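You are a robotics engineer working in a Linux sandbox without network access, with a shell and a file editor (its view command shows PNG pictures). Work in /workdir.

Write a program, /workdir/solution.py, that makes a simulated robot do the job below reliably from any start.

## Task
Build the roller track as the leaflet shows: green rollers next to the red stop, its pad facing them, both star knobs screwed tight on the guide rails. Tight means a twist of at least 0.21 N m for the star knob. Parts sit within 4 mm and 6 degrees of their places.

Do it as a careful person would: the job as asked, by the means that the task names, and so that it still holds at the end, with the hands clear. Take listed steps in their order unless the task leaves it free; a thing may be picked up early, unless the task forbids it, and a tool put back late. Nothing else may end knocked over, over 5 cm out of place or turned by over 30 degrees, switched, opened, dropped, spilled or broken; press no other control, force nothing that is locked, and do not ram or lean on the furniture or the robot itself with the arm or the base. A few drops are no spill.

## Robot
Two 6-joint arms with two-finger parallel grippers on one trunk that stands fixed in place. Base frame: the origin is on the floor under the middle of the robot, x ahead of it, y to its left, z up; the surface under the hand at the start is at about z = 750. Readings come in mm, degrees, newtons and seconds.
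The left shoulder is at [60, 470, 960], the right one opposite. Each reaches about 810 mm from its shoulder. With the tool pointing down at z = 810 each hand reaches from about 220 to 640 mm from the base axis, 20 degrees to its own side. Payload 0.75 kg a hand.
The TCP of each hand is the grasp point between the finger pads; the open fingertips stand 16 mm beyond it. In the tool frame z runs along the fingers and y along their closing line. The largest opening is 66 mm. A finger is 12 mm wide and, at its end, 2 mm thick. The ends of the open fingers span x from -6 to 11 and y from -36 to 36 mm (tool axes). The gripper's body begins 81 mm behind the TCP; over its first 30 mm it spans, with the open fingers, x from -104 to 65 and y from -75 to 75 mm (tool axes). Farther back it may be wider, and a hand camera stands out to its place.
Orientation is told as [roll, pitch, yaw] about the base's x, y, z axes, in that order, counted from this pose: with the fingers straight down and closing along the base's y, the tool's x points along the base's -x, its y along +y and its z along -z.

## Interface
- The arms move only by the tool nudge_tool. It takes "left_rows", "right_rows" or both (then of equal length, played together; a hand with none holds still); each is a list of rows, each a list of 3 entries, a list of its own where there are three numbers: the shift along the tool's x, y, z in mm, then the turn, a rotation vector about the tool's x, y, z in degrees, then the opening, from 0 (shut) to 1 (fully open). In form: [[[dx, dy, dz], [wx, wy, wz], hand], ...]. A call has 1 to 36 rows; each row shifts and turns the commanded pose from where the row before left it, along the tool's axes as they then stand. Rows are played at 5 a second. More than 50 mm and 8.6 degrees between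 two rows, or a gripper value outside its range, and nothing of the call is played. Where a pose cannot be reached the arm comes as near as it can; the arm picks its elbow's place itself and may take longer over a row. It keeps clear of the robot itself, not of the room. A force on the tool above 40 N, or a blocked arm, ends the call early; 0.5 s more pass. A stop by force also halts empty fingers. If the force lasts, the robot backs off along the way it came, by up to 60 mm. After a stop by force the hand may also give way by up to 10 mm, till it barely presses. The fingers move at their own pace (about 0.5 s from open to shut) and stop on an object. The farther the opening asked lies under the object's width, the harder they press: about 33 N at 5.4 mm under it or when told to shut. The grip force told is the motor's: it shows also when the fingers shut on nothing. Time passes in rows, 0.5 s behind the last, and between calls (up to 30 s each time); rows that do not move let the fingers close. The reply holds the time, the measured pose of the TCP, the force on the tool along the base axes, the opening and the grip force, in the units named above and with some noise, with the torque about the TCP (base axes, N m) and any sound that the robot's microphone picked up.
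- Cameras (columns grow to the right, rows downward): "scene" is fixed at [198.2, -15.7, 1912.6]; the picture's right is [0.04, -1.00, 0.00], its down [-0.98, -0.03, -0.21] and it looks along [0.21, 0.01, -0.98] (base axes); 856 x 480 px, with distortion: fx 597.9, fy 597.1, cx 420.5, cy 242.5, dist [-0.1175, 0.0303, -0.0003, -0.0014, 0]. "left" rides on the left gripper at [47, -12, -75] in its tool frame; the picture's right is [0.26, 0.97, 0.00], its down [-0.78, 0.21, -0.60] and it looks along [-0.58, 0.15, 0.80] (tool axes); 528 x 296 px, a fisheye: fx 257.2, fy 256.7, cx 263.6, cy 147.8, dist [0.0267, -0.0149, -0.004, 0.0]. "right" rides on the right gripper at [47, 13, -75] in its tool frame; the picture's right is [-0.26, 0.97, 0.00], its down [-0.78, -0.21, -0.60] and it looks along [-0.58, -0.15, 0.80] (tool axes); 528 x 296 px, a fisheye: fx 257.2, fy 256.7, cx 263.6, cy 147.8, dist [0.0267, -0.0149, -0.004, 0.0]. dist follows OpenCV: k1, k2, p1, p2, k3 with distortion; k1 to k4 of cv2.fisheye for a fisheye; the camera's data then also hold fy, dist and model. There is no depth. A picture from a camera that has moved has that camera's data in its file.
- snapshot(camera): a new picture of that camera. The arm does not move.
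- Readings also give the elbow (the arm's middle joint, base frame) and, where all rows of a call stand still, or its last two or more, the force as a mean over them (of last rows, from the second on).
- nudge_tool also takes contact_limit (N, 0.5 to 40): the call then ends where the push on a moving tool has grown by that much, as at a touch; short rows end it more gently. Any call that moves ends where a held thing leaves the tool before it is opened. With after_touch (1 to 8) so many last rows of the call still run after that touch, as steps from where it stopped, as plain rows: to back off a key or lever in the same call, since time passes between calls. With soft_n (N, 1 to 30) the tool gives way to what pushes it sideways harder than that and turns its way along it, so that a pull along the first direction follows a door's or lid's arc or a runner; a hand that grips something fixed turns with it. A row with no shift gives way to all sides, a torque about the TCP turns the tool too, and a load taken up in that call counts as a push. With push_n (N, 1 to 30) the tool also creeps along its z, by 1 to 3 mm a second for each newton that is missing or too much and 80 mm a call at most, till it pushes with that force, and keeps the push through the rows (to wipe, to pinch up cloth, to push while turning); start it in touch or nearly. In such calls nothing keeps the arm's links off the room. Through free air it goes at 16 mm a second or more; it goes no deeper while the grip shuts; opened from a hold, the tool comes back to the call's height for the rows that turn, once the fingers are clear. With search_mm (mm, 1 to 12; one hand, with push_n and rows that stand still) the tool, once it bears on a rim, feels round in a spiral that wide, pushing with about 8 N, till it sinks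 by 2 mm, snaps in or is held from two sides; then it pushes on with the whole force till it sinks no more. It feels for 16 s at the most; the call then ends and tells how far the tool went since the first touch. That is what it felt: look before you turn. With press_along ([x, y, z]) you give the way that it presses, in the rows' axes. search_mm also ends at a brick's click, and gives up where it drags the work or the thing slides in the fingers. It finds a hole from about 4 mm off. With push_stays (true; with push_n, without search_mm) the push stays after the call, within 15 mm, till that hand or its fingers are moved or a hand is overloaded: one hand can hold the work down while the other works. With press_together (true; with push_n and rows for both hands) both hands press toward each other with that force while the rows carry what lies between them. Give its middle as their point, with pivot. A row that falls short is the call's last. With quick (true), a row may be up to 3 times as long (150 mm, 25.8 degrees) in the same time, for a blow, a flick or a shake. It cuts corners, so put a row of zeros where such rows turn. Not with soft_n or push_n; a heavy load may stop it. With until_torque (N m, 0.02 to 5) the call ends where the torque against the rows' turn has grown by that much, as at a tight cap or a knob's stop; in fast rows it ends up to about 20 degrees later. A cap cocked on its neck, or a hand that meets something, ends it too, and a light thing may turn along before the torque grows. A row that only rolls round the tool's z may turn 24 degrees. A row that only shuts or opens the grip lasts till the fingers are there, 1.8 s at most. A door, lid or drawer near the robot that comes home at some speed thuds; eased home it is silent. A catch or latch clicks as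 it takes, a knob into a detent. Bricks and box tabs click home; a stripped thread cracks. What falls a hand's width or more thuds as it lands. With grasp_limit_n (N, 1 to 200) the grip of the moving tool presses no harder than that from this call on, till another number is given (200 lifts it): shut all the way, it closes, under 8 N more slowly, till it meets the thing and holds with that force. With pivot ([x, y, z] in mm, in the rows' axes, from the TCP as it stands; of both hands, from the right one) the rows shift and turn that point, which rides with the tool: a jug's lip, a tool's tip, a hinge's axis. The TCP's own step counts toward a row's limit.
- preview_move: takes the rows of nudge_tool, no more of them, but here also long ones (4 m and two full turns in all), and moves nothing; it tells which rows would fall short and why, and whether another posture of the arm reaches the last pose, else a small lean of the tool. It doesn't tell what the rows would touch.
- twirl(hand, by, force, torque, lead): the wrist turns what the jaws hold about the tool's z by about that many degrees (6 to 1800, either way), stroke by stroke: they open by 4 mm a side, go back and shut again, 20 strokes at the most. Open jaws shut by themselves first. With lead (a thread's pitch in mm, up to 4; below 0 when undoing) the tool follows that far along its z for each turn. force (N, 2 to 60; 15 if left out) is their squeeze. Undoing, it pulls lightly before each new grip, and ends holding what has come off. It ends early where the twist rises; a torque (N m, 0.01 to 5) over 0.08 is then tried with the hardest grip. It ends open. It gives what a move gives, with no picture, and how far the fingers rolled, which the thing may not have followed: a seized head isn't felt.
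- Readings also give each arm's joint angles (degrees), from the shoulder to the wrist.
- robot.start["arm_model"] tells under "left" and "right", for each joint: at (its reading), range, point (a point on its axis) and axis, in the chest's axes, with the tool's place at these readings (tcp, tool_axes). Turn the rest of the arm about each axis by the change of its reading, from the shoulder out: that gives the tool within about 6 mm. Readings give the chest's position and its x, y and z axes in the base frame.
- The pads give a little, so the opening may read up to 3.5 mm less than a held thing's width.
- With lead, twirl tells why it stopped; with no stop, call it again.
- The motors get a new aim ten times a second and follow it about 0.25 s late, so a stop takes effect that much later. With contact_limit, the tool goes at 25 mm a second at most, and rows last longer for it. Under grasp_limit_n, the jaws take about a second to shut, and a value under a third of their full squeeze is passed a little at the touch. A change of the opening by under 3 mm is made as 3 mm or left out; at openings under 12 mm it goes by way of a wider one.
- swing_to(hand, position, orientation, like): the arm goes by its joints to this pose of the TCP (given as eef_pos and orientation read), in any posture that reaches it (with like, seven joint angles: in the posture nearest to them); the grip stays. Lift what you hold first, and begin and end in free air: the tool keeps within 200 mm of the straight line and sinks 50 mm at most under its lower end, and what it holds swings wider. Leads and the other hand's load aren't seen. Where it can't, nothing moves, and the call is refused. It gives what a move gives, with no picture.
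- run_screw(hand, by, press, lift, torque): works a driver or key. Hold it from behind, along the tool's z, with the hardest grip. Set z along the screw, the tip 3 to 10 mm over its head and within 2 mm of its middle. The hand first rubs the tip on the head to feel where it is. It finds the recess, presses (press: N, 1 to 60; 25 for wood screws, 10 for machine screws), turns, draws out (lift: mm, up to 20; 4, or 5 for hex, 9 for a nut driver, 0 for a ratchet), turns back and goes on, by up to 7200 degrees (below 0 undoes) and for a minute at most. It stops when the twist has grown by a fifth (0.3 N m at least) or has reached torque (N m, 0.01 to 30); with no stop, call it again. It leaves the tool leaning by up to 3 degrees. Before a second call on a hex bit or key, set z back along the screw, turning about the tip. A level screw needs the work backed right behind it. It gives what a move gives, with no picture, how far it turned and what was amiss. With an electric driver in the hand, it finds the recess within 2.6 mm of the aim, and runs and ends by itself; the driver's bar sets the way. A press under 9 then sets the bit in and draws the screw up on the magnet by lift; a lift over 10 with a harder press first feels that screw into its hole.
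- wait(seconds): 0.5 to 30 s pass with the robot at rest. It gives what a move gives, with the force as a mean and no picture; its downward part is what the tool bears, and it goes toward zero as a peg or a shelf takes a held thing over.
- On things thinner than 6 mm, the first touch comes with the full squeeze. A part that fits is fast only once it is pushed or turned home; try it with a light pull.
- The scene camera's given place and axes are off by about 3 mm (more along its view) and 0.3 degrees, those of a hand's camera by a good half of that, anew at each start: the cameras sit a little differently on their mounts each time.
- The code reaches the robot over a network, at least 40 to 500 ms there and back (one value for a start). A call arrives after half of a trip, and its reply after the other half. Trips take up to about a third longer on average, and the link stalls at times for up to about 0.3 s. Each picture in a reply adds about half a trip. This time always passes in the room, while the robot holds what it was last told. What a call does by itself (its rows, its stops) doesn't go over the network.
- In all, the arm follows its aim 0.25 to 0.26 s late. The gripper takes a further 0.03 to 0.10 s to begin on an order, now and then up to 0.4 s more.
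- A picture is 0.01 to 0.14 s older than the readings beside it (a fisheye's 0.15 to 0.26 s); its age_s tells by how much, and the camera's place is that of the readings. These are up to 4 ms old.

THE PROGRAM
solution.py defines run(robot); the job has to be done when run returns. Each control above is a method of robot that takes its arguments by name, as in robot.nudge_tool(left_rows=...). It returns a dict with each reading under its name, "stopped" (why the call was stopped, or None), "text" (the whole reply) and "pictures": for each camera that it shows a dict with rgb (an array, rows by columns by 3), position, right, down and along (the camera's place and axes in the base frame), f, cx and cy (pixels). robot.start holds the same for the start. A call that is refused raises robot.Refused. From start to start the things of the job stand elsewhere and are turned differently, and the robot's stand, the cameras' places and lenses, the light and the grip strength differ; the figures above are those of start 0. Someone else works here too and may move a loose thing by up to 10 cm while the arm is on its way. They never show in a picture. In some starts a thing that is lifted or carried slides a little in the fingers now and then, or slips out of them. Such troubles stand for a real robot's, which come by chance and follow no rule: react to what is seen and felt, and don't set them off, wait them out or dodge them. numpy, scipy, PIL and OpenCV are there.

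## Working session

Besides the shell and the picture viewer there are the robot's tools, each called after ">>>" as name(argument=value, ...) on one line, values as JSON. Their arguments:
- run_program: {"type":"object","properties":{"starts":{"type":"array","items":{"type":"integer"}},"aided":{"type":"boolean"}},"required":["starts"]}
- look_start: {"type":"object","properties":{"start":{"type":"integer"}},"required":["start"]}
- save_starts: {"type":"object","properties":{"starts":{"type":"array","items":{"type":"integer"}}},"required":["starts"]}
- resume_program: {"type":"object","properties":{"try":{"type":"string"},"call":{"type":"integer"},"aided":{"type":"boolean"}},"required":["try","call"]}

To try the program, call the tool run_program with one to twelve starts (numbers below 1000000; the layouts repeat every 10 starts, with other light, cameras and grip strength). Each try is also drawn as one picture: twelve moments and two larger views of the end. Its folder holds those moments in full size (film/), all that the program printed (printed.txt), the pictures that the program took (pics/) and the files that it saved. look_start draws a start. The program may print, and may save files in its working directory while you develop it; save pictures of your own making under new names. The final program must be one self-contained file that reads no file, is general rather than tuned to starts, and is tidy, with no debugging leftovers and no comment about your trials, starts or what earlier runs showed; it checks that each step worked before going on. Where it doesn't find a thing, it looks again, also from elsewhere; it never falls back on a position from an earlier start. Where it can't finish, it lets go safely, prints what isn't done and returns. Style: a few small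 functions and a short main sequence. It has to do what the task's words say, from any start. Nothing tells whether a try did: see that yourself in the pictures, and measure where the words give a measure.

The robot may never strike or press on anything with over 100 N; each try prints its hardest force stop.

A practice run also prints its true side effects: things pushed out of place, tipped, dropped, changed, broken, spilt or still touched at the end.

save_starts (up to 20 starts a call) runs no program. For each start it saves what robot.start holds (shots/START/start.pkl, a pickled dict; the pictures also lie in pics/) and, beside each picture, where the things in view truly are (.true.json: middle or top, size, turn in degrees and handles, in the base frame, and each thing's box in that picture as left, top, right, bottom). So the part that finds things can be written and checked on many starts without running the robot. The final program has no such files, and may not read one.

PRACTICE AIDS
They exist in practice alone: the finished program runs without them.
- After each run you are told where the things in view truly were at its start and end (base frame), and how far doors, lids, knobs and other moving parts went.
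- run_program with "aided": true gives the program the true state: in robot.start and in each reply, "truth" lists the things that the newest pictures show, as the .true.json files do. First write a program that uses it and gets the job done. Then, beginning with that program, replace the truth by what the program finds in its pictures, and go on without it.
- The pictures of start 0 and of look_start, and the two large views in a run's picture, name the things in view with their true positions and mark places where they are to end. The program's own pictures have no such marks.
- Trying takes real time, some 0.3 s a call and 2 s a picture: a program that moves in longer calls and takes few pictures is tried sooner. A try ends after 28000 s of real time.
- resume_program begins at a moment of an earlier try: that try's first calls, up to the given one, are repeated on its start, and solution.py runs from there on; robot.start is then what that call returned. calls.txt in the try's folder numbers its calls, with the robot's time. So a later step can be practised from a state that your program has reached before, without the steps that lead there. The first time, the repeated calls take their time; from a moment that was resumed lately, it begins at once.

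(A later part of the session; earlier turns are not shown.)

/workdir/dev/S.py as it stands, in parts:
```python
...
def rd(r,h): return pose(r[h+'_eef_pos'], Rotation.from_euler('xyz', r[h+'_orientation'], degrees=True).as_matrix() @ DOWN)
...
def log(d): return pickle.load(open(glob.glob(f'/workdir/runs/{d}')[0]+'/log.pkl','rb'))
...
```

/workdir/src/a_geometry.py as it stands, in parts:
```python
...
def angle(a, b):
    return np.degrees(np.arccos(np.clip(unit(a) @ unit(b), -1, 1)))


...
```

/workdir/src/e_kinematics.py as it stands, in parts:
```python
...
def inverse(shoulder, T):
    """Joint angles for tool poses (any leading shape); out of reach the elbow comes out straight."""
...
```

```bash
cd /workdir && cat src/h_search* src/i_bench*
```

```text
# ---------------------------------------------------------------- finding things

def spins(step, end=360):
    return [turned(a * Z) for a in range(0, end, step)]


def top_view(views, levels):
    """The table's colours (as logarithms) seen from above, put together from views at these height maps."""
    points = np.array([np.dstack([MAP_POINTS, level])[::2, ::2] for level in levels])
    total, weights = 0, 0
    for view in views:
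        pixels, rays = view.project(points), points - view.eye
        weight = sample(view.free, pixels) * (unit(rays)[..., 2] * np.minimum(view.lens["f"] / norm(rays, axis=-1), 0.6)) ** 2
        total += np.sum(weight[..., None] * np.log(sample(view.rgb, pixels) + 12), axis=0)
        weights += weight.sum(0)
    nearest = tuple(distance_transform_edt(weights < 1e-4, return_distances=False, return_indices=True))
    return np.float32(total[nearest] / weights[nearest][..., None])


def shade(image, colour):
    """How much each place of a top view has that colour."""
    if colour == "mirror":
        grey = np.exp(-np.sum(((image[..., :1] - image - np.float32([0, 0, 0.04])) / 0.2) ** 2, axis=2))
        return grey * np.clip((image.mean(2) - 4.0) / 0.7, 0, 1)
    return np.maximum(image @ np.float32(TINTS[colour]), LEAST_TINT.get(colour, -9))


def standing_out(plan, half):
    """How much a rectangle with these half sides stands out on all sides, at each place of a plan."""
    scores = 0
    for axis, side in itertools.product((0, 1), (1, -1)):
        strips = cv2.blur(plan, (3, 2 * half[0] + 1) if axis else (2 * half[1] + 1, 3))
        inside = np.minimum(np.roll(strips, side * (half[axis] - 2), axis), strips + 0.1)
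        contrast = np.maximum(inside - np.roll(strips, side * (half[axis] + 3), axis), 0)
        scores += np.log(0.1 + contrast / (contrast + 0.3))
    return scores


def sightings(views, kind, T, ground, allowed):
    """Scores and poses of allowed places where the views may show a thing that lies on the ground as in T."""
    colour, corners = SHAPES[kind].solids[0]
    *footprint, top = abs(apply(T, SHAPES[kind].corners if kind in ("frame", "knob") else corners)).max(0)
    image = shade(top_view(views, [ground + min(height, top) for height in np.arange(12, max(top, 13), 18)]), colour)
    grid = np.dstack([*np.mgrid[-720:720:3, -720:720:3], np.zeros((480, 480))])
    hits = []
    for spin in spins(int(np.clip(500 / footprint[0], 3, 30)), 180):
        points = apply(spin, grid) + 480 * X
        plan = sample(image, np.clip((points[..., :2] - MAP_CORNER) / CELL / 2, 0, np.subtract(image.shape[:2], 1))[..., ::-1])
        scores = standing_out(plan, np.round(np.divide(footprint, 3)).astype(int))
        peaks = (scores == cv2.dilate(scores, np.ones((15, 15)))) & (scores > -6.5) & allowed[cells(points)]
        hits += [(score, pose(spot + ground[cells(spot)] * Z) @ spin @ T) for score, spot in zip(scores[peaks], points[peaks])]
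    return hits


def distinct(hits, count):
    """The poses of the best hits, leaving out those that lie close to a better one."""
    kept = []
    for _, T in sorted(hits, key=lambda hit: -hit[0]):
        if len(kept) < count and all(norm((T - other)[:2, 3]) > 25 for other in kept):
            kept.append(T)
    return kept


def best_fit(views, kind, poses, unsure, reach, blockers=()):
    """The one of these poses that the views bear out best once it is fitted."""
    trials = [Thing(kind, T, unsure) for T in poses]
    for trial in trials:
        fit([copy.copy(view) for view in views], [trial], reach, blockers)
    return max(trials, key=lambda trial: trial.evidence)


# ---------------------------------------------------------------- the bench

FIXED = doubt(0, 0)
LEVEL = doubt((1, 1, 0), (0, 0, 0.2))
NUDGED = doubt((3, 3, 0.3), (0.1, 0.1, 1))
SHIFTED = doubt((15, 15, 0), (0, 0, 4))
ASKEW = doubt((4, 4, 2), (3, 3, 5))
LOOSE = doubt((12, 12, 5), (4, 4, 12))
SLIPPED = doubt((4, 0.3, 4), (1, 6, 1))
SEEN, GOOD = 0.45, 0.6


class Lost(Snag):
    """A thing is not where it was."""


def sits(T, seat):
    off = difference(T, seat)
    return norm(off[:3]) < 3.5 and norm(off[3:]) < 5


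class Bench:
    """The robot and what it knows of the things before it."""

    def __init__(self, robot):
        self.robot = robot
        self.arms = self.left, self.right = Arm(robot, "left"), Arm(robot, "right")
        self.left.other, self.right.other = self.right, self.left
        picture = robot.start["pictures"]["scene"]
        self.scene = View(picture, camera_pose(picture))
        self.board = self.frame = None
        self.parts, self.fitted = [], {}
        self.chance = np.random.default_rng(0)

    def things(self, without=()):
        for part, seat in self.fitted.items():
            part.T = self.frame.T @ seat
        return [thing for thing in (self.board, self.frame, *self.parts) if thing not in (None, self.left.part, self.right.part, *without)]

    def room(self, *without, station=None):
        """The room among the things; with a station, as it will be once the frame stands there."""
        shift = np.eye(4) if station is None else station @ inv(self.frame.T)
        things = [Thing(t.kind, shift @ t.T) if t is self.frame or t in self.fitted else t for t in self.things(without)]
        return Room(things + [Thing("fittings", self.board.T)])

    def missing(self, kind):
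        return COUNTS[kind] - sum(part.kind == kind for part in self.parts)

    def park(self, arm):
        """Folds an arm where it hides least of the table from the scene camera."""
        table = box(range(240, 730, 60), range(-600, 601, 60), [TABLE + 20])

        def hidden(q):
            hides = [t.shape.hides(apply(inv(t.T), self.scene.eye), apply(inv(t.T), table), 10) for t in arm.outline(q)]
            return np.any(hides, axis=0).sum() + abs(q[0]) / 50

        if abs(arm.q - FOLDED)[1:].max() > 8:
            q = min((np.r_[turn * arm.side, FOLDED[1:]] for turn in range(-45, 76, 15)), key=hidden)
            arm.travel(arm.tool_at(q, arm.errors))

    def overview(self):
        """A picture from the scene camera, with the arms out of the way."""
        for arm in self.arms:
            self.park(arm)
        self.scene = View(self.robot.snapshot(camera="scene")["pictures"]["scene"], self.scene.T, unsure=doubt(1, 0.05))
        for thing in self.left.outline(self.left.q) + self.right.outline(self.right.q):
            self.scene.cover(thing.shape, thing.T)
        return self.scene

    def hand_view(self, arm):
        """A picture from a hand's camera; it also shows how the hand now holds its load."""
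        view = View(self.robot.snapshot(camera=arm.hand)["pictures"][arm.hand], arm.T, arm.mount, q=arm.q)
        for thing in arm.fingers(arm.T) + arm.other.outline(arm.other.q):
            view.cover(thing.shape, thing.T)
        if arm.load:
            view.T, arm.load.doubt = np.eye(4), SLIPPED
            before = arm.load.T
            fit([view], [arm.load], 16)
            note("  load", difference(arm.load.T, before), arm.load.support, arm.load.samples)
            view.cover(arm.load.shape, arm.load.T)
        view.T, view.doubt = arm.T, doubt(1, 0.3)
        return view

    def look(self, arm, thing, unsure, reach=10):
        """Takes a picture from a hand and makes sure of a thing's pose in it, and of what the hand holds."""
        view = self.hand_view(arm)
        self.board.doubt = self.frame.doubt = NUDGED
        thing.doubt, expected = unsure, thing.T
        before = arm.T
        arm.learn(view, list(dict.fromkeys([self.board, self.frame, thing])), reach, self.things([thing]))
        note("  look", thing.kind, difference(thing.T, expected), thing.support, thing.samples, "arm", difference(arm.T, before)[:3])
        shot(self, arm, view, thing)
        if thing.support < SEEN:
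            thing.T = expected
            raise Lost(thing)

    def views_from_afar(self, arm, targets):
        """Views of these points, from postures that differ as much as may be."""
        turns = [rot(yaw * Z) @ rot(pitch * Y) @ rot(roll * X) @ DOWN
                 for yaw in range(0, 360, 30) for pitch in (-15, 5, 25) for roll in (-15, 15)]
        room, postures, views = self.room(), [arm.q], []
        self.park(arm.other)
        for target in targets:
            tools = np.array([arm.lifted(pose(target - R @ [-50, 0, 210], R)) for R in turns])
            novelty = np.min([np.minimum(abs(arm.joints(tools) - q), 60).sum(1) for q in postures], axis=0)
            efforts = room.effort(arm, tools) - novelty / 80
            if np.isfinite(efforts.min()):
                arm.travel(tools[efforts.argmin()])
                postures.append(arm.q)
                views.append(self.hand_view(arm))
        return views

    def sweep(self, arm):
        """Views of an arm's half of the table."""
        spots = np.array([(0, 130), (-90, 400), (-90, 100), (90, 460), (60, 180), (-20, 330)]) * [1, arm.side]
        spots = spots + self.chance.uniform(-30, 30, spots.shape)
        return self.views_from_afar(arm, apply(self.board.T, np.pad(spots, ((0, 0), (0, 1)))))

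    def find_large(self, kind, views, witnesses):
        """The board or the frame, as the views suggest it and the witnesses (views) bear it out."""
        poses = distinct(sightings(views, kind, np.eye(4), np.full(MAP_SIZE, BOARD_TOP), norm(MAP_POINTS - (490, 0), axis=2) < 280), 3)
        return best_fit(witnesses, kind, [T if T[0, 0] > 0 else T @ turned(180 * Z) for T in poses], SHIFTED, 10)

    def find(self, kind, views, on_frame=False):
        """Adds the missing parts of a kind that the views show, beside the frame or on it."""
        room = Room([self.board, self.frame, *self.fitted])
        ground = room.far if on_frame else room.heights
        allowed = (abs(MAP_POINTS - self.board.T[:2, 3] - (40, 0)) < (245, 640)).all(2) & ((room.about > BOARD_TOP + 4) == on_frame)
        rests = [pose(height * Z, rot(tilt)) for tilt, height, _ in RESTS[kind][:2 if kind == "stop" else 1]]
        hits = [hit for T in rests for hit in sightings(views, kind, T, ground, allowed)]
        found = []
        for T in [T for T in distinct(hits, 40) if self.vacant(kind, T)][:10]:
            if sum(part.support > 0.75 for part in found) < self.missing(kind):
                part = self.identify(kind, T, views, ground)
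                note("  cand", kind, part.T[:3, 3].round(), part.support, part.samples)
                found = sorted(found + [part], key=lambda part: -part.support)
                found = [part for k, part in enumerate(found) if self.vacant(kind, part.T, found[:k])]
        self.parts += [part for part in found if part.support > GOOD][:self.missing(kind)]

    def identify(self, kind, T, views, ground):
        """The way of lying that the views bear out best, for a part that was sighted at about this pose."""
        levels = set(ground[cells(T[:3, 3] + box((-5, 5), (-5, 5), [0]))].round())
        feet = [pose([*T[:2, 3], level], rot(heading(T[:, 0]) * Z)) for level in levels]
        poses = [foot @ spin @ pose(height * Z, rot(tilt)) for foot in feet for tilt, height, period in RESTS[kind]
                 for spin in spins(30 if kind == "knob" else 180, period)]
        shown = [len(Matches(view, Thing(kind, T), self.things(), 0).points) for view in views]
        views = [views[k] for k in np.argsort(shown)[-5:]]
        upright = best_fit(views, kind, poses, doubt((12, 12, 0.3), (1, 1, 12)), 14, self.things())
        return best_fit(views, kind, [upright.T], LOOSE, 8, self.things())

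    def vacant(self, kind, T, others=()):
        """Whether a part at this pose would be clear of all that is known."""
        corners = SHAPES[kind].solids[0][1]
        core = apply(T, box(*np.outer(corners.max(0), np.linspace(-0.6, 0.6, 5))))
        return all(thing.shape.distance(apply(inv(thing.T), core)).min() > 0 for thing in [*self.things([self.board]), *others])

    def calibrate(self, sweeps):
        """Teaches the arms their errors afresh from their views, those with most of the frame first."""
        for arm, views in zip(self.arms, sweeps):
            arm.doubt = ARM_DOUBT.copy()
            for view in sorted(views, key=lambda view: -len(Matches(view, self.frame, [], 0).points)):
                arm.forget_spot()
                arm.learn(view, self.things())
                note("  cal", arm.hand, self.board.support, self.frame.support, self.frame.samples)

    def review(self, spot):
        """Looks again at all that is near a spot, and searches for what is not where it was."""
        arm = min(self.arms, key=lambda arm: norm(arm.shoulder - spot))
        spot = np.r_[spot[:2], BOARD_TOP]
        views = self.views_from_afar(arm, spot + [(-50, -50, 0), (-50, 50, 0), (30, 0, 0)])
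        self.settle_in(views, [arm] * len(views))
        for part in self.things([self.board, self.frame]):
            if norm(part.T[:3, 3] - spot) < 200:
                self.confirm(part, views)
        self.search(views)

    def settle_in(self, views, arms):
        """Adds a scene view to new hand views, makes sure of the frame, and fits all views to board and frame."""
        views.append(self.overview())
        frame = best_fit(views, "frame", [self.frame.T], SHIFTED, 12, self.things([self.frame]))
        if frame.support < GOOD:
            found = self.find_large("frame", views, views)
            frame = max(frame, found, key=lambda thing: thing.evidence)
        self.frame.T = min((frame.T @ spin for spin in spins(180)), key=lambda T: angle(T[:3, 0], self.frame.T[:3, 0]))
        for arm, view in zip(arms, views):
            self.board.doubt, self.frame.doubt = NUDGED, LEVEL
            arm.learn(view, [self.board, self.frame], blockers=self.things())

    def confirm(self, part, views):
        """Forgets a part that the views do not show where it was, and notes if it has left its seat."""
        seen = best_fit(views, part.kind, [part.T], ASKEW, 8, self.things([part]))
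        note("  confirm", part.kind, difference(seen.T, part.T), seen.support, seen.samples)
        if seen.samples > 60:
            if seen.support < SEEN or not sits(seen.T, part.T):
                self.fitted.pop(part, None)
            part.T = seen.T
            if seen.support < GOOD and part not in self.fitted:
                self.parts.remove(part)

    def search(self, views):
        """Finds the missing parts: in these views, and else in new ones of the whole table."""
        for arms in ([], self.arms):
            sweeps = [(arm, view) for arm in arms if any(map(self.missing, COUNTS)) for view in self.sweep(arm)]
            if sweeps:
                more = [view for _, view in sweeps]
                self.settle_in(more, [arm for arm, _ in sweeps])
                views = views + more
            for on_frame, kind in itertools.product((False, True), COUNTS):
                if self.missing(kind):
                    self.find(kind, views, on_frame)

    def survey(self):
        scene = self.overview()
        self.board = self.find_large("board", [scene], [scene])
        sweeps = [self.sweep(arm) for arm in self.arms]
        views = sum(sweeps, [scene])
        self.frame = self.find_large("frame", views, [scene])
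        self.board.doubt, self.frame.doubt = NUDGED, FIXED
        self.calibrate(sweeps)
        self.frame = best_fit(views, "frame", [self.frame.T @ spin for spin in spins(180)], FIXED, 3)
        scene.doubt = doubt(4, 0.3)
        fit([scene], self.things(), 6)
        self.search(views)
        self.board.doubt, self.frame.doubt = NUDGED, FIXED
        for part in self.parts:
            part.doubt = ASKEW
        self.calibrate(sweeps)
```

```bash
cd /workdir && cat src/j_routes* src/k_handling* src/l_job*
```

```text
# ---------------------------------------------------------------- grasps and routes

PLAY = 10.0  # how much wider than a part the fingers open
REGRIP = 6.0  # the effort of changing the grip
# Where parts can be held: closing axis, width, the point between the pads, and how far the tips reach past that point.
ROLLER_HOLDS = [(Y, 30, (0, 0, 0), 9), (Y, 30, (0, 0, 0), 6)]
HOLDS = {
    "steel": ROLLER_HOLDS, "green": ROLLER_HOLDS,
    "knob": [(axis, width, (0, 0, z), bite) for axis, head in ((Y, 30), (X, 33))
             for width, z, bite in ((head, 6, 7), (head, 0.5, 5), (17.2, -8, 6))],
    "rail": [(Y, 30, (x, 0, 2), 6) for x in (-35, 0, 35)] + [(Z, 20, (x, 0, 0), 4) for x in (-35, 35)],
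    "stop": [(Y, 19.7, (x, 3.85, 16), 8) for x in (-35, -15, 0, 15, 35)] + [(Y, 12, (x, 0, -16), 8) for x in (-35, 0, 35)]
            + [(Z, 60, (x, y, 0), 5) for x in (-40, 0, 40) for y in (-2, 2)],
}
ROLLER_TURNS = [spin @ turned(a * X) for spin in spins(180) for a in range(-40, 41, 10)]
SAME = {"steel": ROLLER_TURNS, "green": ROLLER_TURNS, "knob": spins(60), "rail": spins(360), "stop": spins(360)}
MEETINGS = [pose((x, 0, 990)) @ yaw @ turned(pitch * Y) @ turned(roll * X)
            for x in (400,) for yaw in spins(30) for pitch in range(-75, 76, 30) for roll in range(0, 360, 30)]

Grasp = namedtuple("Grasp", "tool width effort")
Leg = namedtuple("Leg", "arm grasp start end")


@functools.cache
def grasps(kind):
    """The ways to hold a part, as poses of the tool on the part."""
    found = []
    for (axis, width, point, bite), side, tilt in itertools.product(HOLDS[kind], (1, -1), range(0, 360, 15)):
        across = rot(tilt * axis) @ np.roll(axis, 1)
        R = np.column_stack([across, side * axis, np.cross(across, side * axis)])
        tool = pose(point, R) @ pose((bite - 16) * Z)
        lever = norm(np.cross(point, axis))
        fingers, body = (SHAPES[kind].distance(apply(tool, p)).min() for p in (finger_points(width), BODY_POINTS))
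        if fingers > -0.5 and body > 8 and (SAME[kind] is not ROLLER_TURNS or R[2, 2] < -0.4):
            found.append(Grasp(tool, width, (lever / 30) ** 2 + 4 / bite + 0.5 * abs(R[0, 2])))
    return found


def hand_balls(grasp):
    """Middles and radii of balls that cover an open hand."""
    finger = np.array([(2, 2, 10, 10), (2, 6, -6, 13), (0, 12, -25, 19), (-12, 17, -52, 22), (14, 17, -52, 22)])
    balls = [(finger + (0, grasp.width / 2 + PLAY / 2, 0, 0)) * (1, side, 1, 1) for side in (1, -1)]
    balls += [(0, y, -97, 34) for y in (-52, 0, 52)] + [(x, 0, -104, 38) for x in (-78, -40)] + [(48, 0, -88, 32)]
    balls = np.vstack(balls + [(0, 0, z, 52) for z in (-140, -200)])
    return apply(grasp.tool, balls[:, :3]), balls[:, 3]


def clashes(these, those):
    """The effort of having two hands in these and those grasps at once; infinite where they would touch."""
    middles, radii = (np.concatenate(x) for x in zip(*map(hand_balls, those)))
    gaps = np.array([(cdist(middles, m) - r - radii[:, None]).reshape(len(those), -1).min(1) for m, r in map(hand_balls, these)])
    return np.where(gaps > 0, 3 * np.exp(-abs(gaps) / 10), np.inf)


def free_spots(bench, part, room):
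    """Poses in which a part can be set down on the board, clear of all else."""
    spots = []
    for tilt, height, period in RESTS[part.kind][:2 if part.kind == "knob" else 1]:
        middles = apply(bench.board.T, box(range(-150, 151, 15), range(-420, 421, 15), [height]))
        for spin in spins(30, period):
            R = (spin @ turned(tilt))[:3, :3]
            outline = cells(middles[:, None] + part.shape.points[::20] @ R.T)
            free = middles[((abs(room.heights[outline] - BOARD_TOP) < 3) & (room.far[outline] < BOARD_TOP + 3)).all(1)]
            spots += [pose(middle, R) for middle in np.random.default_rng(len(spots)).permutation(free)[:20]]
    return spots


class Routes:
    """The easiest ways to get a part into each grasp of each arm, by setting it down or handing it over if need be."""

    def __init__(self, bench, part, regrips):
        if SAME[part.kind] is ROLLER_TURNS:
            part.T = part.T @ turned(heading(part.T[2, 2:0:-1] * (1, -1)) * X)
        self.bench, self.part, self.room = bench, part, bench.room(part)
        self.nodes = list(itertools.product(bench.arms, grasps(part.kind)))
        count = len(self.nodes)
        graph = np.full((count + 1, count + 1), np.inf)
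        self.places, self.via = [part.T], np.zeros(graph.shape, int)
        held = [arm.part is part and arm.grasp is grasp for arm, grasp in self.nodes]
        graph[-1, :-1] = np.where(held, 1, np.inf) if any(held) else self.efforts([part.T], self.room).min(1)
        if regrips:
            meeting = np.full((count, count), np.inf)
            meeting[:count // 2, count // 2:] = meeting[count // 2:, :count // 2] = clashes(*[grasps(part.kind)] * 2)
            self.connect(graph, free_spots(bench, part, self.room), np.zeros((count, count)))
            self.connect(graph, MEETINGS[::len(SAME[part.kind]) | 1], meeting)
        graph[:, :-1] += [grasp.effort for _, grasp in self.nodes]
        self.costs, self.before = dijkstra(graph, indices=count, return_predecessors=True)

    def efforts(self, places, room):
        """How hard it is to hold the part: by place, by the turn that leaves it the same, and by node."""
        tools, widths, _ = map(np.array, zip(*grasps(self.part.kind)))
        tools = (np.reshape(places, (-1, 1, 4, 4)) @ SAME[self.part.kind])[:, :, None] @ tools
        return np.concatenate([room.effort(arm, tools, np.minimum(widths + PLAY, WIDE_OPEN)) for arm in self.bench.arms], axis=2)

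    def connect(self, graph, places, extra):
        for T, efforts in zip(places, self.efforts(places, self.room).min(1)):
            able = np.flatnonzero(np.isfinite(efforts))
            pairs = np.ix_(able, able)
            costs = efforts[able, None] + efforts[able] + extra[pairs] + REGRIP
            self.via[pairs] = np.where(costs < graph[pairs], len(self.places), self.via[pairs])
            graph[pairs] = np.minimum(costs, graph[pairs])
            self.places.append(T)

    def best(self, goals, room, to_screw=False):
        """The effort and the legs of the easiest route to any of the goals."""
        unfit = [np.inf if to_screw and norm(grasp.tool[:3, 3] - 15 * Z) > 1 else 0 for _, grasp in self.nodes]
        totals = self.costs[:-1] + unfit + 2 * self.efforts(goals, room)
        if not np.isfinite(totals).any():
            return np.inf, []
        goal, turn, node = np.unravel_index(totals.argmin(), totals.shape)
        turns = SAME[self.part.kind]
        legs, end = [], goals[goal] @ turns[turn]
        while True:
            before = self.before[node]
            place = self.places[self.via[before, node]]
            easiest = self.efforts([place], self.room)[0].argmin(0)
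            legs.insert(0, Leg(*self.nodes[node], place @ turns[easiest[node]], end))
            if before == len(self.nodes):
                return totals.min(), legs
            node, end = before, place @ turns[easiest[before]]


# ---------------------------------------------------------------- handling

# How far above its seat a part first meets the frame.
ENTRY = {"steel": 22.5, "green": 22.5, "stop": 19, "rail": 32, "knob": 12}


def approach(bench, arm, thing, grasp, unsure):
    """Brings the open fingers round a thing, looking at it on the way."""
    arm.grip = WIDE_OPEN
    arm.travel(arm.lifted(thing.T @ grasp.tool @ pose((35, 0, -90))))
    bench.look(arm, thing, unsure, 18)
    arm.grip = min(grasp.width + PLAY, WIDE_OPEN)
    arm.line(thing.T @ grasp.tool @ pose(-38 * Z), 20)
    bench.look(arm, thing, unsure)
    arm.settle(thing.T @ grasp.tool @ pose(-24 * Z), within=1.2)
    arm.settle(thing.T @ grasp.tool, within=1.2, tries=2)
    note("  at grasp", difference(arm.T, thing.T @ grasp.tool))


def close(arm, grasp):
    arm.set_grip(0)
    note("  closed", arm.opening, grasp.width)
    if not -5 < arm.opening - grasp.width < 4:
        raise Snag("the fingers did not close on the part")


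def let_go(arm):
    """Opens the fingers a little and draws them back."""
    if arm.part:
        arm.part.T = arm.T @ arm.load.T
    arm.part = arm.load = None
    arm.set_grip(max(arm.grip, arm.opening + PLAY))
    arm.line(arm.T @ pose(-45 * Z), 15)


def take(bench, part, leg):
    """Takes a part from where it lies, or from the other hand."""
    arm, part.T = leg.arm, leg.start
    if not arm.other.part:
        bench.park(arm.other)
    approach(bench, arm, part, leg.grasp, ASKEW)
    close(arm, leg.grasp)
    off = difference(inv(arm.T) @ part.T, inv(leg.grasp.tool))
    arm.part, arm.grasp = part, leg.grasp
    arm.load = Thing(part.kind, moved(inv(leg.grasp.tool), off[:3] * (1, 0, 1), off[3:] * Y))
    if arm.other.part:
        let_go(arm.other)
        arm.other.line(arm.other.T @ pose(-70 * Z), 30)
        bench.park(arm.other)
    else:
        arm.line(moved(arm.T, 25 * Z))


def offer(arm, T):
    """Holds a part out at a pose, for the other hand."""
    tool = T @ inv(arm.load.T)
    arm.travel(arm.lifted(tool @ pose(-60 * Z)))
    arm.line(tool, 20)


def lower(bench, arm, base, seat, entry):
    """Lowers the held part onto its seat on the base (the board or the frame), and tells how far it stays above."""
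    def tool(height):
        return moved(base.T @ seat, height * Z) @ inv(arm.load.T)

    arm.travel(arm.lifted(tool(entry + 40)))
    if base is bench.frame:
        bench.look(arm, base, NUDGED)
    arm.line(tool(entry + 10), 20)
    if base is bench.frame:
        bench.look(arm, base, NUDGED)
    arm.settle(tool(entry + 4), within=0.6, tries=5)
    note("  hover", difference(arm.T, tool(entry + 4)))
    if arm.part.kind == "knob" and entry:
        return screw_on(bench, arm, tool)
    arm.line(tool(0), 5, force=-4 * Z)
    note("  down", difference(arm.T, tool(0)))
    return (arm.T - tool(0))[2, 3]


def put(bench, arm, base, seat):
    """Puts the held part down, and makes sure that it sits where it should."""
    part = arm.part
    for _ in range(4):
        if lower(bench, arm, base, seat, ENTRY[part.kind] * (base is bench.frame)) < 3.5:
            break
    else:
        raise Snag("the part does not go home")
    let_go(arm)
    arm.grip = WIDE_OPEN
    arm.line(arm.lifted(arm.T @ pose((25, 0, -20))), 20)
    part.T = base.T @ seat
    bench.look(arm, part, ASKEW)
    note("  placed", difference(part.T, base.T @ seat))
    if base is bench.frame and sits(part.T, base.T @ seat):
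        bench.fitted[part] = seat


def carry(bench, part, legs, base):
    """Follows a route as far as the next place where the part is put down."""
    seat = inv(base.T) @ legs[-1].end
    for leg in legs:
        note("leg", leg.arm.hand, part.kind, leg.grasp.width, leg.start[:3, 3].round(), leg.end[:3, 3].round())
        if leg.arm.part is not part:
            take(bench, part, leg)
        if leg is legs[-1]:
            return put(bench, leg.arm, base, seat)
        if leg.end[2, 3] < SAFE_HEIGHT:
            return put(bench, leg.arm, bench.board, inv(bench.board.T) @ leg.end)
        offer(leg.arm, leg.end)


# ---------------------------------------------------------------- sliding the frame

SLIDE = 4.0  # the effort of sliding the frame
WALL = 35.8


def swept(bench, station):
    """The floor that the frame passes over on its way to a station, as a thing."""
    corners = box((-184, 184), (-102, 102), (0, WALL_TOP))
    thing = Thing("frame", np.eye(4))
    thing.shape = Shape([("blue", np.vstack([apply(between(bench.frame.T, station, k / 4), corners) for k in range(5)]))], step=99)
    return thing


def in_the_way(bench, station):
    area = swept(bench, station).shape
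    things = bench.things([bench.board, bench.frame, *bench.fitted]) + [Thing("fittings", bench.board.T)]
    return [thing for thing in things if area.distance(apply(thing.T, thing.shape.points[::3])).min() < 0]


def frame_holds(bench, station):
    """The effort of sliding the frame to a station, and the grasps of the two hands on its near wall."""
    near = -np.sign(bench.frame.T[0, 1])
    holds = [Grasp(pose((x, near * RAIL_Y, 44), rot(tilt * Y) @ DOWN) @ spin @ pose((-2.5, 0, -10)), WALL, 2 - abs(x) / 60)
             for x in (-124, -72, 84, 133) for tilt in (-15, 0, 15) for spin in spins(180)]
    room = bench.room(*[part for part in bench.fitted if part.kind in ("steel", "green")])
    tools = np.array([hold.tool for hold in holds])
    left, right = (room.effort(arm, bench.frame.T @ tools, WALL + PLAY) + strain(arm.joints(station @ tools))
                   + [hold.effort for hold in holds] for arm in bench.arms)
    efforts = left[:, None] + right + clashes(holds, holds)
    return efforts.min(), [holds[k] for k in np.unravel_index(efforts.argmin(), efforts.shape)]


def stations(bench):
    """Poses along the board's near edge that the frame can be slid to, each with the effort of that."""
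    found = []
    for y in range(-140, 81, 20):
        station = pose((max(bench.board.T[0, 3] - 120, 340), y, BOARD_TOP), rot(np.sign(bench.frame.T[1, 0]) * 90 * Z))
        blocking = in_the_way(bench, station)
        if all(thing in bench.parts for thing in blocking):
            found.append((SLIDE + frame_holds(bench, station)[0] / 4 + REGRIP * len(blocking), station))
    return found


def slide_frame(bench, station):
    """Takes the frame's near wall in both hands and slides it over the board."""
    holds = frame_holds(bench, station)[1]
    note("slide", bench.frame.T[:2, 3], station[:2, 3], [h.tool[0, 3] for h in holds])
    for arm in bench.arms:
        bench.park(arm)
    for arm, hold in zip(bench.arms, holds):
        approach(bench, arm, bench.frame, hold, NUDGED)
        close(arm, hold)
    grips, wound = [inv(bench.frame.T) @ arm.T for arm in bench.arms], np.zeros((2, 6))
    for _ in range(3):
        way = difference(station, bench.frame.T)
        shares = np.linspace(0, 1, int(norm(way[:3]) / 8 + abs(way[5]) / 2) + 4)[1:]
        path = np.array([moved(between(bench.frame.T, station, share), Z) for share in shares])
        bench.left.play(*[arm.rows(arm.joints(path @ grip)) + arm.still(2) for arm, grip in zip(bench.arms, grips)])
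        for arm, total in zip(bench.arms, wound):
            total += arm.aim - arm.q - arm.lead
            arm.aim = arm.q + arm.lead
        (a, b), (c, d) = [arm.T[:3, 3] for arm in bench.arms], [grip[:3, 3] for grip in grips]
        R = rot((heading(a - b) - heading(c - d)) * Z)
        bench.frame.T = pose([*((a + b - R @ (c + d)) / 2)[:2], BOARD_TOP], R)
        note("  slid", difference(bench.frame.T, station), a, b)
        if norm(difference(bench.frame.T, station)) < 4:
            break
    for arm, total in zip(bench.arms, wound):
        arm.aim = arm.aim + total
    bench.left.play(*[arm.rows([arm.q] * 2) for arm in bench.arms])
    for arm in bench.arms:
        let_go(arm)
    for arm in bench.arms:
        arm.line(arm.lifted(arm.T), 20)
        bench.look(arm, bench.frame, SHIFTED, 18)


# ---------------------------------------------------------------- the job

def steps(bench):
    """The leaflet's steps, as the kind of each part and its seat on the frame."""
    def base(seat):
        return (bench.frame.T @ seat)[:3, 3]

    rollers = [pose((x, 0, 42.5), rot(90 * Z)) for x in NOTCHES]
    sides = sorted((pose(y * Y) for y in (RAIL_Y, -RAIL_Y)), key=lambda side: base(side)[0])
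    return ([("steel", seat) for seat in sorted(rollers[:4], key=lambda seat: base(seat)[1])]
            + [("green", seat) for seat in sorted(rollers[4:], key=lambda seat: base(seat)[1])]
            + [("stop", pose((STOP_SLOT, 0, 61), rot(90 * Z)))]
            + [("rail", side @ pose((WALL_TOP + 10) * Z)) for side in sides]
            + [("knob", side @ pose((STUD_X, 0, WALL_TOP + 33))) for side in sides[::-1]])


def choose(bench, kind, seat):
    """The part to use, the station that the frame needs for it (None: where it is), and the route."""
    held = [arm.part for arm in bench.arms if arm.part]
    parts = held or [part for part in bench.parts if part.kind == kind and part not in bench.fitted]
    places = [(0, bench.frame.T)] + ([] if held else stations(bench))
    options = []
    for regrips in (False, True):
        for part in parts:
            routes = Routes(bench, part, regrips)
            for effort, station in places:
                total, legs = routes.best([station @ seat], bench.room(part, station=station), kind == "knob")
                options.append((effort + total + abs(part.T[1, 3]) / 60, part, station, legs))
        total, part, station, legs = min(options, key=lambda option: option[0])
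        note("choose", kind, total, station[:2, 3], len(legs))
        if total < 22:
            break
    if not legs:
        raise Snag("its place cannot be reached")
    return part, station, legs


def set_aside(bench, part, station):
    """Moves a part out of the frame's way to a station."""
    room = Room(bench.things([part]) + [Thing("fittings", bench.board.T), swept(bench, station)])
    for regrips in (False, True):
        legs = Routes(bench, part, regrips).best(free_spots(bench, part, room), room)[1]
        if legs:
            return carry(bench, part, legs, bench.board)
    raise Snag("a part is in the frame's way")


def advance(bench, kind, seat):
    """Makes the next move toward filling a seat."""
    part, station, legs = choose(bench, kind, seat)
    if station is bench.frame.T:
        carry(bench, part, legs, bench.frame)
    elif in_the_way(bench, station):
        set_aside(bench, in_the_way(bench, station)[0], station)
    else:
        slide_frame(bench, station)


def recover(bench, snag):
    """Frees the hands of what they do not hold firmly, and looks how things stand now."""
    suspects = [thing for thing in snag.args if isinstance(thing, Thing)]
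    spot = (suspects or [max(bench.arms, key=lambda arm: norm(arm.q[1:] - FOLDED[1:]))])[0].T[:3, 3]
    for arm in bench.arms:
        arm.play(arm.still(3))
        if arm.part and abs(arm.opening - arm.grasp.width) > 5:
            suspects.append(arm.part)
        if arm.grip < WIDE_OPEN and (arm.part in (None, *suspects) or arm.other.part):
            let_go(arm)
    for part in set(suspects) & set(bench.parts):
        bench.parts.remove(part)
        bench.fitted.pop(part, None)
    bench.review(spot)


def fill(bench, kind, seat):
    """Fills a seat with a part of that kind, trying again after each snag; tells whether it is filled."""
    snag = None
    for _ in range(14):
        try:
            if snag:
                recover(bench, snag)
                snag = None
            if any(norm((seat - filled)[:3, 3]) < 8 for filled in bench.fitted.values()):
                return True
            mark(bench)
            advance(bench, kind, seat)
        except (Snag, bench.robot.Refused) as new:
            note("SNAG", new.args and getattr(new.args[0], "kind", new.args[0]))
            snag = new
    return False
```

```bash
cd /workdir/dev && for f in ed.py S.py rec.py e6.py go sh.py; do echo "#### $f"; cat $f; done
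```

```text
#### ed.py
import glob
def sub(a,b,f=None,n=1):
    hits=[p for p in sorted(glob.glob('/workdir/src/*.py')) if a in open(p).read() and (f is None or '/src/'+f in p)]
    assert len(hits)==1,(a[:70],hits); s=open(hits[0]).read(); assert n==0 or s.count(a)==n,(a[:70],s.count(a)); open(hits[0],'w').write(s.replace(a,b))
def fn(name,new,f=None):
    "replace a whole def (function or method)"
    import re
    hits=[(p,m) for p in sorted(glob.glob('/workdir/src/*.py')) if f is None or '/src/'+f in p for m in re.finditer(r'^( *)def '+name+r'\(.*\n(?:(?:\1 +.*)?\n)*',open(p).read(),re.M)]
    assert len(hits)==1,(name,hits); p,m=hits[0]; s=open(p).read(); old=m.group(0); tail=old[len(old.rstrip('\n')):]
    open(p,'w').write(s[:m.start()]+(new.strip('\n')+tail if new.strip() else '')+s[m.end():])
#### S.py
# loads the source parts into this namespace
import glob,sys,pickle,json,time
for _f in sorted(glob.glob('/workdir/src/[a-z]_*.py')): exec(compile(open(_f).read(),_f,'exec'))
from util import *
np.set_printoptions(suppress=True,linewidth=200,precision=2)
def rd(r,h): return pose(r[h+'_eef_pos'], Rotation.from_euler('xyz', r[h+'_orientation'], degrees=True).as_matrix() @ DOWN)
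def start(s): return pickle.load(open(f'/workdir/shots/{s}/start.pkl','rb'))
def draw(view,things,s=2.0,gamma=0.8,blockers=()):
    im=cv2.resize(view.lens['rgb'],None,fx=s,fy=s,interpolation=cv2.INTER_CUBIC); im=(255*(im/255.)**gamma).astype(np.uint8)
    cs,_=cv2.findContours(cv2.resize(view.free,None,fx=s,fy=s),cv2.RETR_LIST,cv2.CHAIN_APPROX_NONE); cv2.drawContours(im,cs,-1,(0,160,160),1)
    for t in things:
        m=Matches(view,t,list(things)+list(blockers),2); w=m.pull(0.8)[3]
        for p,k in zip(m.pixels,w):
            cv2.circle(im,tuple((((p+.5)*s-.5)*8).astype(int)),8,(0,255,0) if k>0.4 else (255,0,0),-1,cv2.LINE_AA,3)
    return im
class Fake:
    def __init__(s,st): s.start=st
def truth(s):
    d={}
    for f in sorted(glob.glob(f'/workdir/shots/{s%10}/pics/*.true.json'))+sorted(glob.glob(f'/workdir/shots/{s%10+10}/pics/*.true.json')):
        j=json.load(open(f)); j=j if isinstance(j,list) else j.get('things',j)
        for t in j: d.setdefault((t['name'],round(t['centre'][0]/8),round(t['centre'][1]/8)),t)
    return list(d.values())
def log(d): return pickle.load(open(glob.glob(f'/workdir/runs/{d}')[0]+'/log.pkl','rb'))
NOTES=[]
def note(*a): NOTES.append(' '.join(f'{x:.2f}' if isinstance(x,(float,np.floating)) else str(x) for x in a))
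KIND={'steel roller':'steel','green brake roller':'green','red end stop':'stop','yellow guide rail':'rail','star knob':'knob','blue track frame':'frame','roller track board':'board'}
def compare(b,T):
    o=[]
    for p in b.parts:
        t=min((t for t in T if KIND.get(t['name'])==p.kind),key=lambda t:norm(t['centre']-p.T[:3,3])); e=norm(t['centre']-p.T[:3,3])
        o.append(f"{p.kind[:3]} {e:.0f}/{p.support:.2f}"+(f"/t{angle(p.T[:3,2],Z):.0f}:{t['tilt']}" if p.kind in('stop','knob') else '')+(f"/h{heading(p.T[:,0]):.0f}" if p.kind=='rail' else '')+('!!' if e>20 else ''))
    return ' '.join(o)+' MISSING '*any(b.missing(k) for k in COUNTS)+' '.join(k for k in COUNTS if b.missing(k))
def true_bench(s):
    b=Bench(Fake(start(s))); T=log(f'008_start{20+s%10}')[0][2]['truth']
    for t in T:
        k=KIND.get(t['name']); R=rot(t['yaw']*Z)
        if k=='board': b.board=Thing(k,pose(t['centre']))
        elif k=='frame': b.frame=Thing(k,pose(t['centre']-41*Z,R))
        elif k in('steel','green'): b.parts.append(Thing(k,pose(t['centre'],R@rot(90*Z))))
        elif k=='stop': P=pose(t['centre'],{2:rot(-52*Z)@rot(90*X),4:rot(8*Z)@rot(-90*X)}.get(s%10,R@rot(90*Z))); b.parts.append(Thing(k,P@pose(-3.85*Y)))
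        elif k: b.parts.append(Thing(k,pose(t['centre'],R@rot(t['tilt']*X))))
    return b
def show(legs): return ' > '.join(f"{l.arm.hand[0]}[w{l.grasp.width:.0f} x{l.grasp.tool[0,3]:.0f} t{angle((l.start@l.grasp.tool)[:3,2],-Z):.0f}/{angle((l.end@l.grasp.tool)[:3,2],-Z):.0f}]@{l.end[0,3]:.0f},{l.end[1,3]:.0f}"+'^'*int(l.end[2,3]>900) for l in legs)
def shot(*a): pass
def mark(*a): pass
def shots(d):
    L=log(d); out={}
    for i,h,T,M,free,things,load,op,kind in pickle.load(open(glob.glob(f'/workdir/runs/{d}')[0]+'/shots.pkl','rb')):
        v=View(L[i][2]['pictures'][h],T,M); v.free=np.unpackbits(free).reshape(v.free.shape); v.things=[Thing(*t) for t in things]; v.load=load and Thing(load[0],T@load[1]); v.opening=op; v.kind=kind; v.truth=L[i][2].get('truth'); out[i]=v
    return out
def bare(v):
    u=View(v.lens,v.T,v.mount)
    for k,s in(('finger+',1),('finger-',-1)): u.cover(SHAPES[k],v.T@pose(s*v.opening/2*Y))
    return u
#### rec.py
import pickle,time,traceback,os
np.set_printoptions(suppress=True,linewidth=200,precision=1)
LOG=[]; NOTES=[]; SHOTS=[]; MARKS={}
class Rec:
    def __init__(s,robot): s._r=robot; s.start=robot.start; s.Refused=robot.Refused; LOG.clear(); LOG.append(('start',{},robot.start))
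    def __getattr__(s,n):
        if n.startswith('_'): raise AttributeError(n)
        def f(**k):
            r=getattr(s._r,n)(**k); LOG.append((n,k,r))
            if r.get('stopped'): note('STOPPED',n,r['stopped'])
            return r
        return f
def note(*a): NOTES.append(f'{len(LOG)-1} '+' '.join(f'{x:.2f}' if isinstance(x,float) else ' '.join(str(x).split()) if isinstance(x,np.ndarray) else str(x) for x in a))
def shot(b,arm,view,thing): SHOTS.append((len(LOG)-1,arm.hand,view.T,view.mount,np.packbits(view.free),[(t.kind,t.T) for t in b.things([arm.part])],arm.load and (arm.load.kind,arm.load.T),arm.opening,thing.kind))
def mark(b):
    P=b.parts.index; note('MARK',len(b.fitted))
    MARKS[len(LOG)-1]=dict(board=b.board.T,frame=b.frame.T,parts=[(p.kind,p.T) for p in b.parts],fitted=[(P(p),s) for p,s in b.fitted.items()],scene=b.scene.T,pics=b.robot.start['pictures'],
        arms=[dict(errors=a.errors.copy(),doubt=a.doubt.copy(),mount=a.mount,aim=a.aim,grip=a.grip,held=a.part and (P(a.part),tuple(a.grasp),a.load.T)) for a in b.arms],reply=[r for n,k,r in LOG if 'clock' in r][-1])
def restore(robot,run,call):
    m=RESUME if 'RESUME' in globals() else pickle.load(open(f'/workdir/runs/{run}/marks.pkl','rb'))[call]
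    robot.start=dict(m['reply'],pictures=m['pics']); b=Bench(robot); b.scene.T=m['scene']
    b.board,b.frame=Thing('board',m['board']),Thing('frame',m['frame']); b.parts=[Thing(*p) for p in m['parts']]; b.fitted={b.parts[i]:s for i,s in m['fitted']}
    for a,d in zip(b.arms,m['arms']):
        a.__dict__.update(d)
        if a.held: a.part=b.parts[a.held[0]]; a.grasp=min(grasps(a.part.kind),key=lambda g:norm(g.tool-a.held[1][0])); a.load=Thing(a.part.kind,a.held[2])
    return b
def save():
    pickle.dump(LOG,open('log.pkl','wb')); pickle.dump(SHOTS,open('shots.pkl','wb')); pickle.dump(MARKS,open('marks.pkl','wb')); open('notes.txt','w').write('\n'.join(NOTES)+'\n')
_run=globals().get('run')
def run(robot):
    try: _run(Rec(robot))
    except Exception: note(traceback.format_exc()[-900:])
    finally: save()
#### e6.py
def run(robot):
    b=restore(robot,*FROM) if FROM else Bench(robot)
    if not FROM: b.survey(); NOTES.clear(); note([k for k in COUNTS if b.missing(k)])
    for kind,seat in steps(b)[:UPTO]:
        if not fill(b,kind,seat): note('FAILED',kind); break
    mark(b)
#### go
#!/bin/bash
# go UPTO [run call] [extra files]
cd /workdir/dev; up=$1; if [ -n "$2" ]; then fr="('$(basename $(ls -d ../runs/$2*))',$3)"; shift 3; else fr=None; shift; fi
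echo "UPTO=$up; FROM=$fr" > /tmp/cfg.py; ./mk /tmp/cfg.py e6.py "$@"
#### sh.py
from S import *
S=shots(sys.argv[1]); ids=[int(a) for a in sys.argv[2:]]; s=1.0 if len(ids)>4 else 1.45
sheet([draw(bare(S[i]),S[i].things+([S[i].load] if S[i].load else []),s) for i in ids],3 if len(ids)>4 else min(2,len(ids)),labels=ids)
```

```bash
cd /workdir/dev && cat mk util.py mock.py; cat ../runs/010_start26/notes.txt | head -70; ls ../runs/010_start26 ../runs/010_start26/film; grep -n MARK ../runs/009_start26/notes.txt
```

```text
#!/bin/bash
cd /workdir/dev; cat ../src/[a-y]_*.py "$@" rec.py > ../solution.py
import numpy as np, cv2, pickle, glob
def load(n):
    d=glob.glob(f'/workdir/runs/{n:03d}_*')[0]
    L=pickle.load(open(d+'/log.pkl','rb'))
    return L
def pic(L,i,c=None):
    p=L[i][2]['pictures']; return p[c] if c else list(p.values())[0]
def sheet(ims,cols,name='a',s=1.0,labels=None,gamma=1.0):
    o=[]
    for k,im in enumerate(ims):
        im=cv2.resize(np.ascontiguousarray(im),None,fx=s,fy=s,interpolation=cv2.INTER_CUBIC if s>1 else cv2.INTER_AREA)
        if gamma!=1: im=(255*(im/255.)**gamma).astype(np.uint8)
        if labels is not None: cv2.putText(im,str(labels[k]),(4,16),0,0.55,(255,0,255),2)
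        o.append(im)
    H=max(i.shape[0] for i in o); W=max(i.shape[1] for i in o)
    o=[np.pad(i,((0,H-i.shape[0]),(0,W-i.shape[1]),(0,0))) for i in o]
    while len(o)%cols: o.append(o[0]*0)
    cv2.imwrite(f'/workdir/v/{name}.png',np.vstack([np.hstack(o[i:i+cols]) for i in range(0,len(o),cols)])[...,::-1])
def plot(x,y,c=None,W=260,H=200,title=''):
    x,y=np.array(x,float),np.array(y,float); im=np.full((H,W,3),255,np.uint8)
    x0,x1,y0,y1=min(x.min(),0),max(x.max(),0)+1e-9,min(y.min(),0),max(y.max(),0)+1e-9
    f=lambda a,b:(int(10+(a-x0)/(x1-x0)*(W-20)),int(H-15-(b-y0)/(y1-y0)*(H-30)))
    cv2.line(im,f(x0,0),f(x1,0),(150,)*3); cv2.line(im,f(0,y0),f(0,y1),(150,)*3)
    for i in range(len(x)):
        k=0 if c is None else float(np.clip(c[i],-1,1)); cv2.circle(im,f(x[i],y[i]),2,(int(128+127*k),int(160-160*abs(k)),int(128-127*k)),-1)
    cv2.putText(im,f'{title} x {x0:.2f}..{x1:.2f} y {y0:.2f}..{y1:.2f}',(2,10),0,.36,(0,0,0)); cv2.rectangle(im,(0,0),(W-1,H-1),(0,0,0))
    return im
from S import *
class Mock:
    Refused=RuntimeError
    def __init__(s,n): s.start=start(n); s.r=dict(s.start,stopped=None); s.T={h:rd(s.start,h) for h in('left','right')}; s.rows=0
    def snapshot(s,camera): return s.start
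    def nudge_tool(s,**k):
        for h in s.T:
            for row in k.get(h+'_rows',[]):
                assert norm(row[0])<50 and norm(row[1])<8.6,row; s.T[h]=s.T[h]@pose(row[0],rot(row[1])); s.r[h+'_opening']=row[2]*66; s.rows+=1
            s.r[h+'_eef_pos']=s.T[h][:3,3]; s.r[h+'_orientation']=Rotation.from_matrix(s.T[h][:3,:3]@DOWN).as_euler('xyz',degrees=True)
        json.dumps(k); return dict(s.r)
if __name__=='__main__':
    import os; os.chdir('/tmp'); exec(open('/workdir/solution.py').read()); m=Mock(int(sys.argv[1])); t0=time.time(); run(m); print('\n'.join(NOTES),m.rows,time.time()-t0)
0 MARK 4
0 choose green 8.76 [429.2 34.4] 1
0 leg left green 30 [368. 364. 778.] [430. -76. 805.]
2   look green [-0.2 0.3 -0.1 -0. 0.2 -0.1] 0.90 180 arm [-0. 0. -0.]
4   look green [-0.5 0.1 0.2 0. -0.2 -0.1] 0.91 176 arm [ 0.1 -0.1 -0. ]
6   at grasp [ 0.1 -0.2 0.3 0. 0. 0.3]
7   closed 29.30 30
8 STOPPED nudge_tool stopped in row 4 (left hand): the held thing left the tool; the commanded pose is now the measured one
8 SNAG stopped in row 4 (left hand): the held thing left the tool; the commanded pose is now the measured one
22   confirm green [-0.8 -0.1 0.8 -0. -1.8 -0.5] 0.89 195
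22   confirm steel [-0.2 1.2 -0.2 0. -0.1 0.7] 0.56 48
22   cand green [367. 364. 778.] 0.87 364
22 MARK 4
22 choose green 8.80 [429.5 33.7] 1
22 leg left green 30 [367. 364. 778.] [430. -76. 805.]
24   look green [ 0.1 0. 0.1 -0.1 0.1 0.1] 0.90 181 arm [-0. -0. -0.1]
26   look green [-0.2 0.2 -0.1 0. -0.6 -0.2] 0.91 181 arm [ 0. -0.1 0. ]
28   at grasp [-0.4 0.5 0.5 0.2 -0.1 -0. ]
29   closed 29.30 30
32   load [-0.1 0.2 2.3 0. 0.6 0.1] 0.86 192
32   look frame [-0.1 -0. -0. -0. -0. -0. ] 0.56 21 arm [ 0. -0. 0.]
34   load [ 0.4 0. -0.2 -0. -0. 0.1] 0.86 194
34   look frame [ 0.6 -1. -0.1 0. -0. -0.1] 0.72 73 arm [0.1 0.1 0.2]
39   hover [ 0. 0.7 -0.3 0.3 0. 0.2]
40   down [-0.1 -1.3 6.7 -0.5 0.1 -0.1]
40 SNAG row 1 steps farther than a row can; nothing moved
42 SNAG row 1 steps farther than a row can; nothing moved
44 SNAG row 1 steps farther than a row can; nothing moved
46 SNAG row 1 steps farther than a row can; nothing moved
48 SNAG row 1 steps farther than a row can; nothing moved
50 SNAG row 1 steps farther than a row can; nothing moved
52 SNAG row 1 steps farther than a row can; nothing moved
54 SNAG row 1 steps farther than a row can; nothing moved
56 SNAG row 1 steps farther than a row can; nothing moved
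58 SNAG row 1 steps farther than a row can; nothing moved
60 SNAG row 1 steps farther than a row can; nothing moved
62 SNAG row 1 steps farther than a row can; nothing moved
64 SNAG row 1 steps farther than a row can; nothing moved
64 FAILED green
64 MARK 4
../runs/010_start26:
calls.txt
film
film.png
log.pkl
marks.pkl
notes.txt
pics
printed.txt
shots.pkl
solution.py

../runs/010_start26/film:
00_0s.png
01_27s.png
02_49s.png
03_78s.png
04_122s.png
05_148s.png
06_167s.png
07_196s.png
08_235s.png
09_277s.png
10_326s.png
11_374s.png
2:31 MARK 0
17:54 MARK 1
32:76 MARK 2
47:98 MARK 3
62:120 MARK 4
```

View /workdir/start0/pics/000_scene.png

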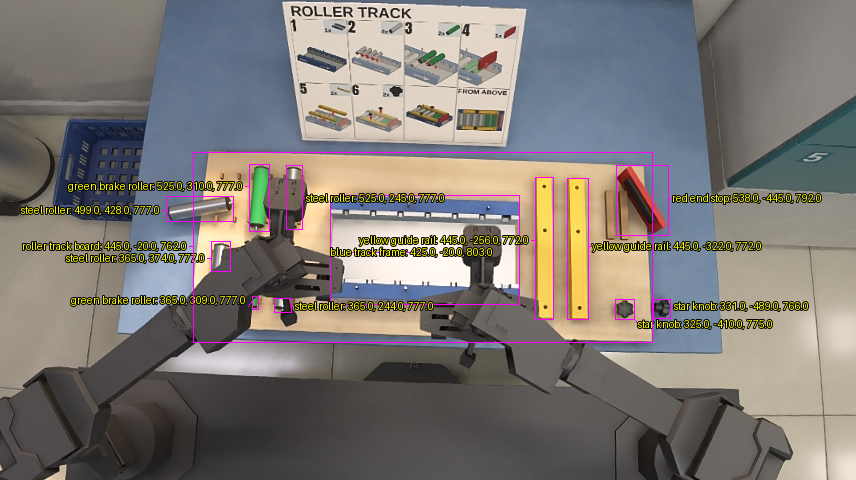

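```bash
cd /workdir/dev && export OMP_NUM_THREADS=1 OPENBLAS_NUM_THREADS=1 && cat > /tmp/q.py <<'E'
from S import *
L=log('010*')
sh=np.array([60,470,960.])
for i in range(29,43):
    n,k,r=L[i]
    if 'left_eef_pos' in r and n!='snapshot':
        T=rd(r,'left'); print(i,n,len(k.get('left_rows',[])),T[:3,3],inverse(sh,T),r['left_force'],angle(T[:3,2],-Z).round())
for t in L[-1][2].get('truth',[]): print(t['name'],t['centre'],t.get('yaw'),t.get('tilt'))
print(L[40][2]['text'])
E
PYTHONPATH=. python3 /tmp/q.py; python3 sh.py '010*' 32 34
```

```text
Traceback (most recent call last):
  File "/tmp/q.py", line 1, in <module>
    from S import *
  File "/workdir/dev/S.py", line 3, in <module>
    for _f in sorted(glob.glob('/workdir/src/[a-z]_*.py')): exec(compile(open(_f).read(),_f,'exec'))
                                                            ~~~~^^^^^^^^^^^^^^^^^^^^^^^^^^^^^^^^^^^^
  File "/workdir/src/a_geometry.py", line 10, in <module>
    import cv2
ModuleNotFoundError: No module named 'cv2'
```

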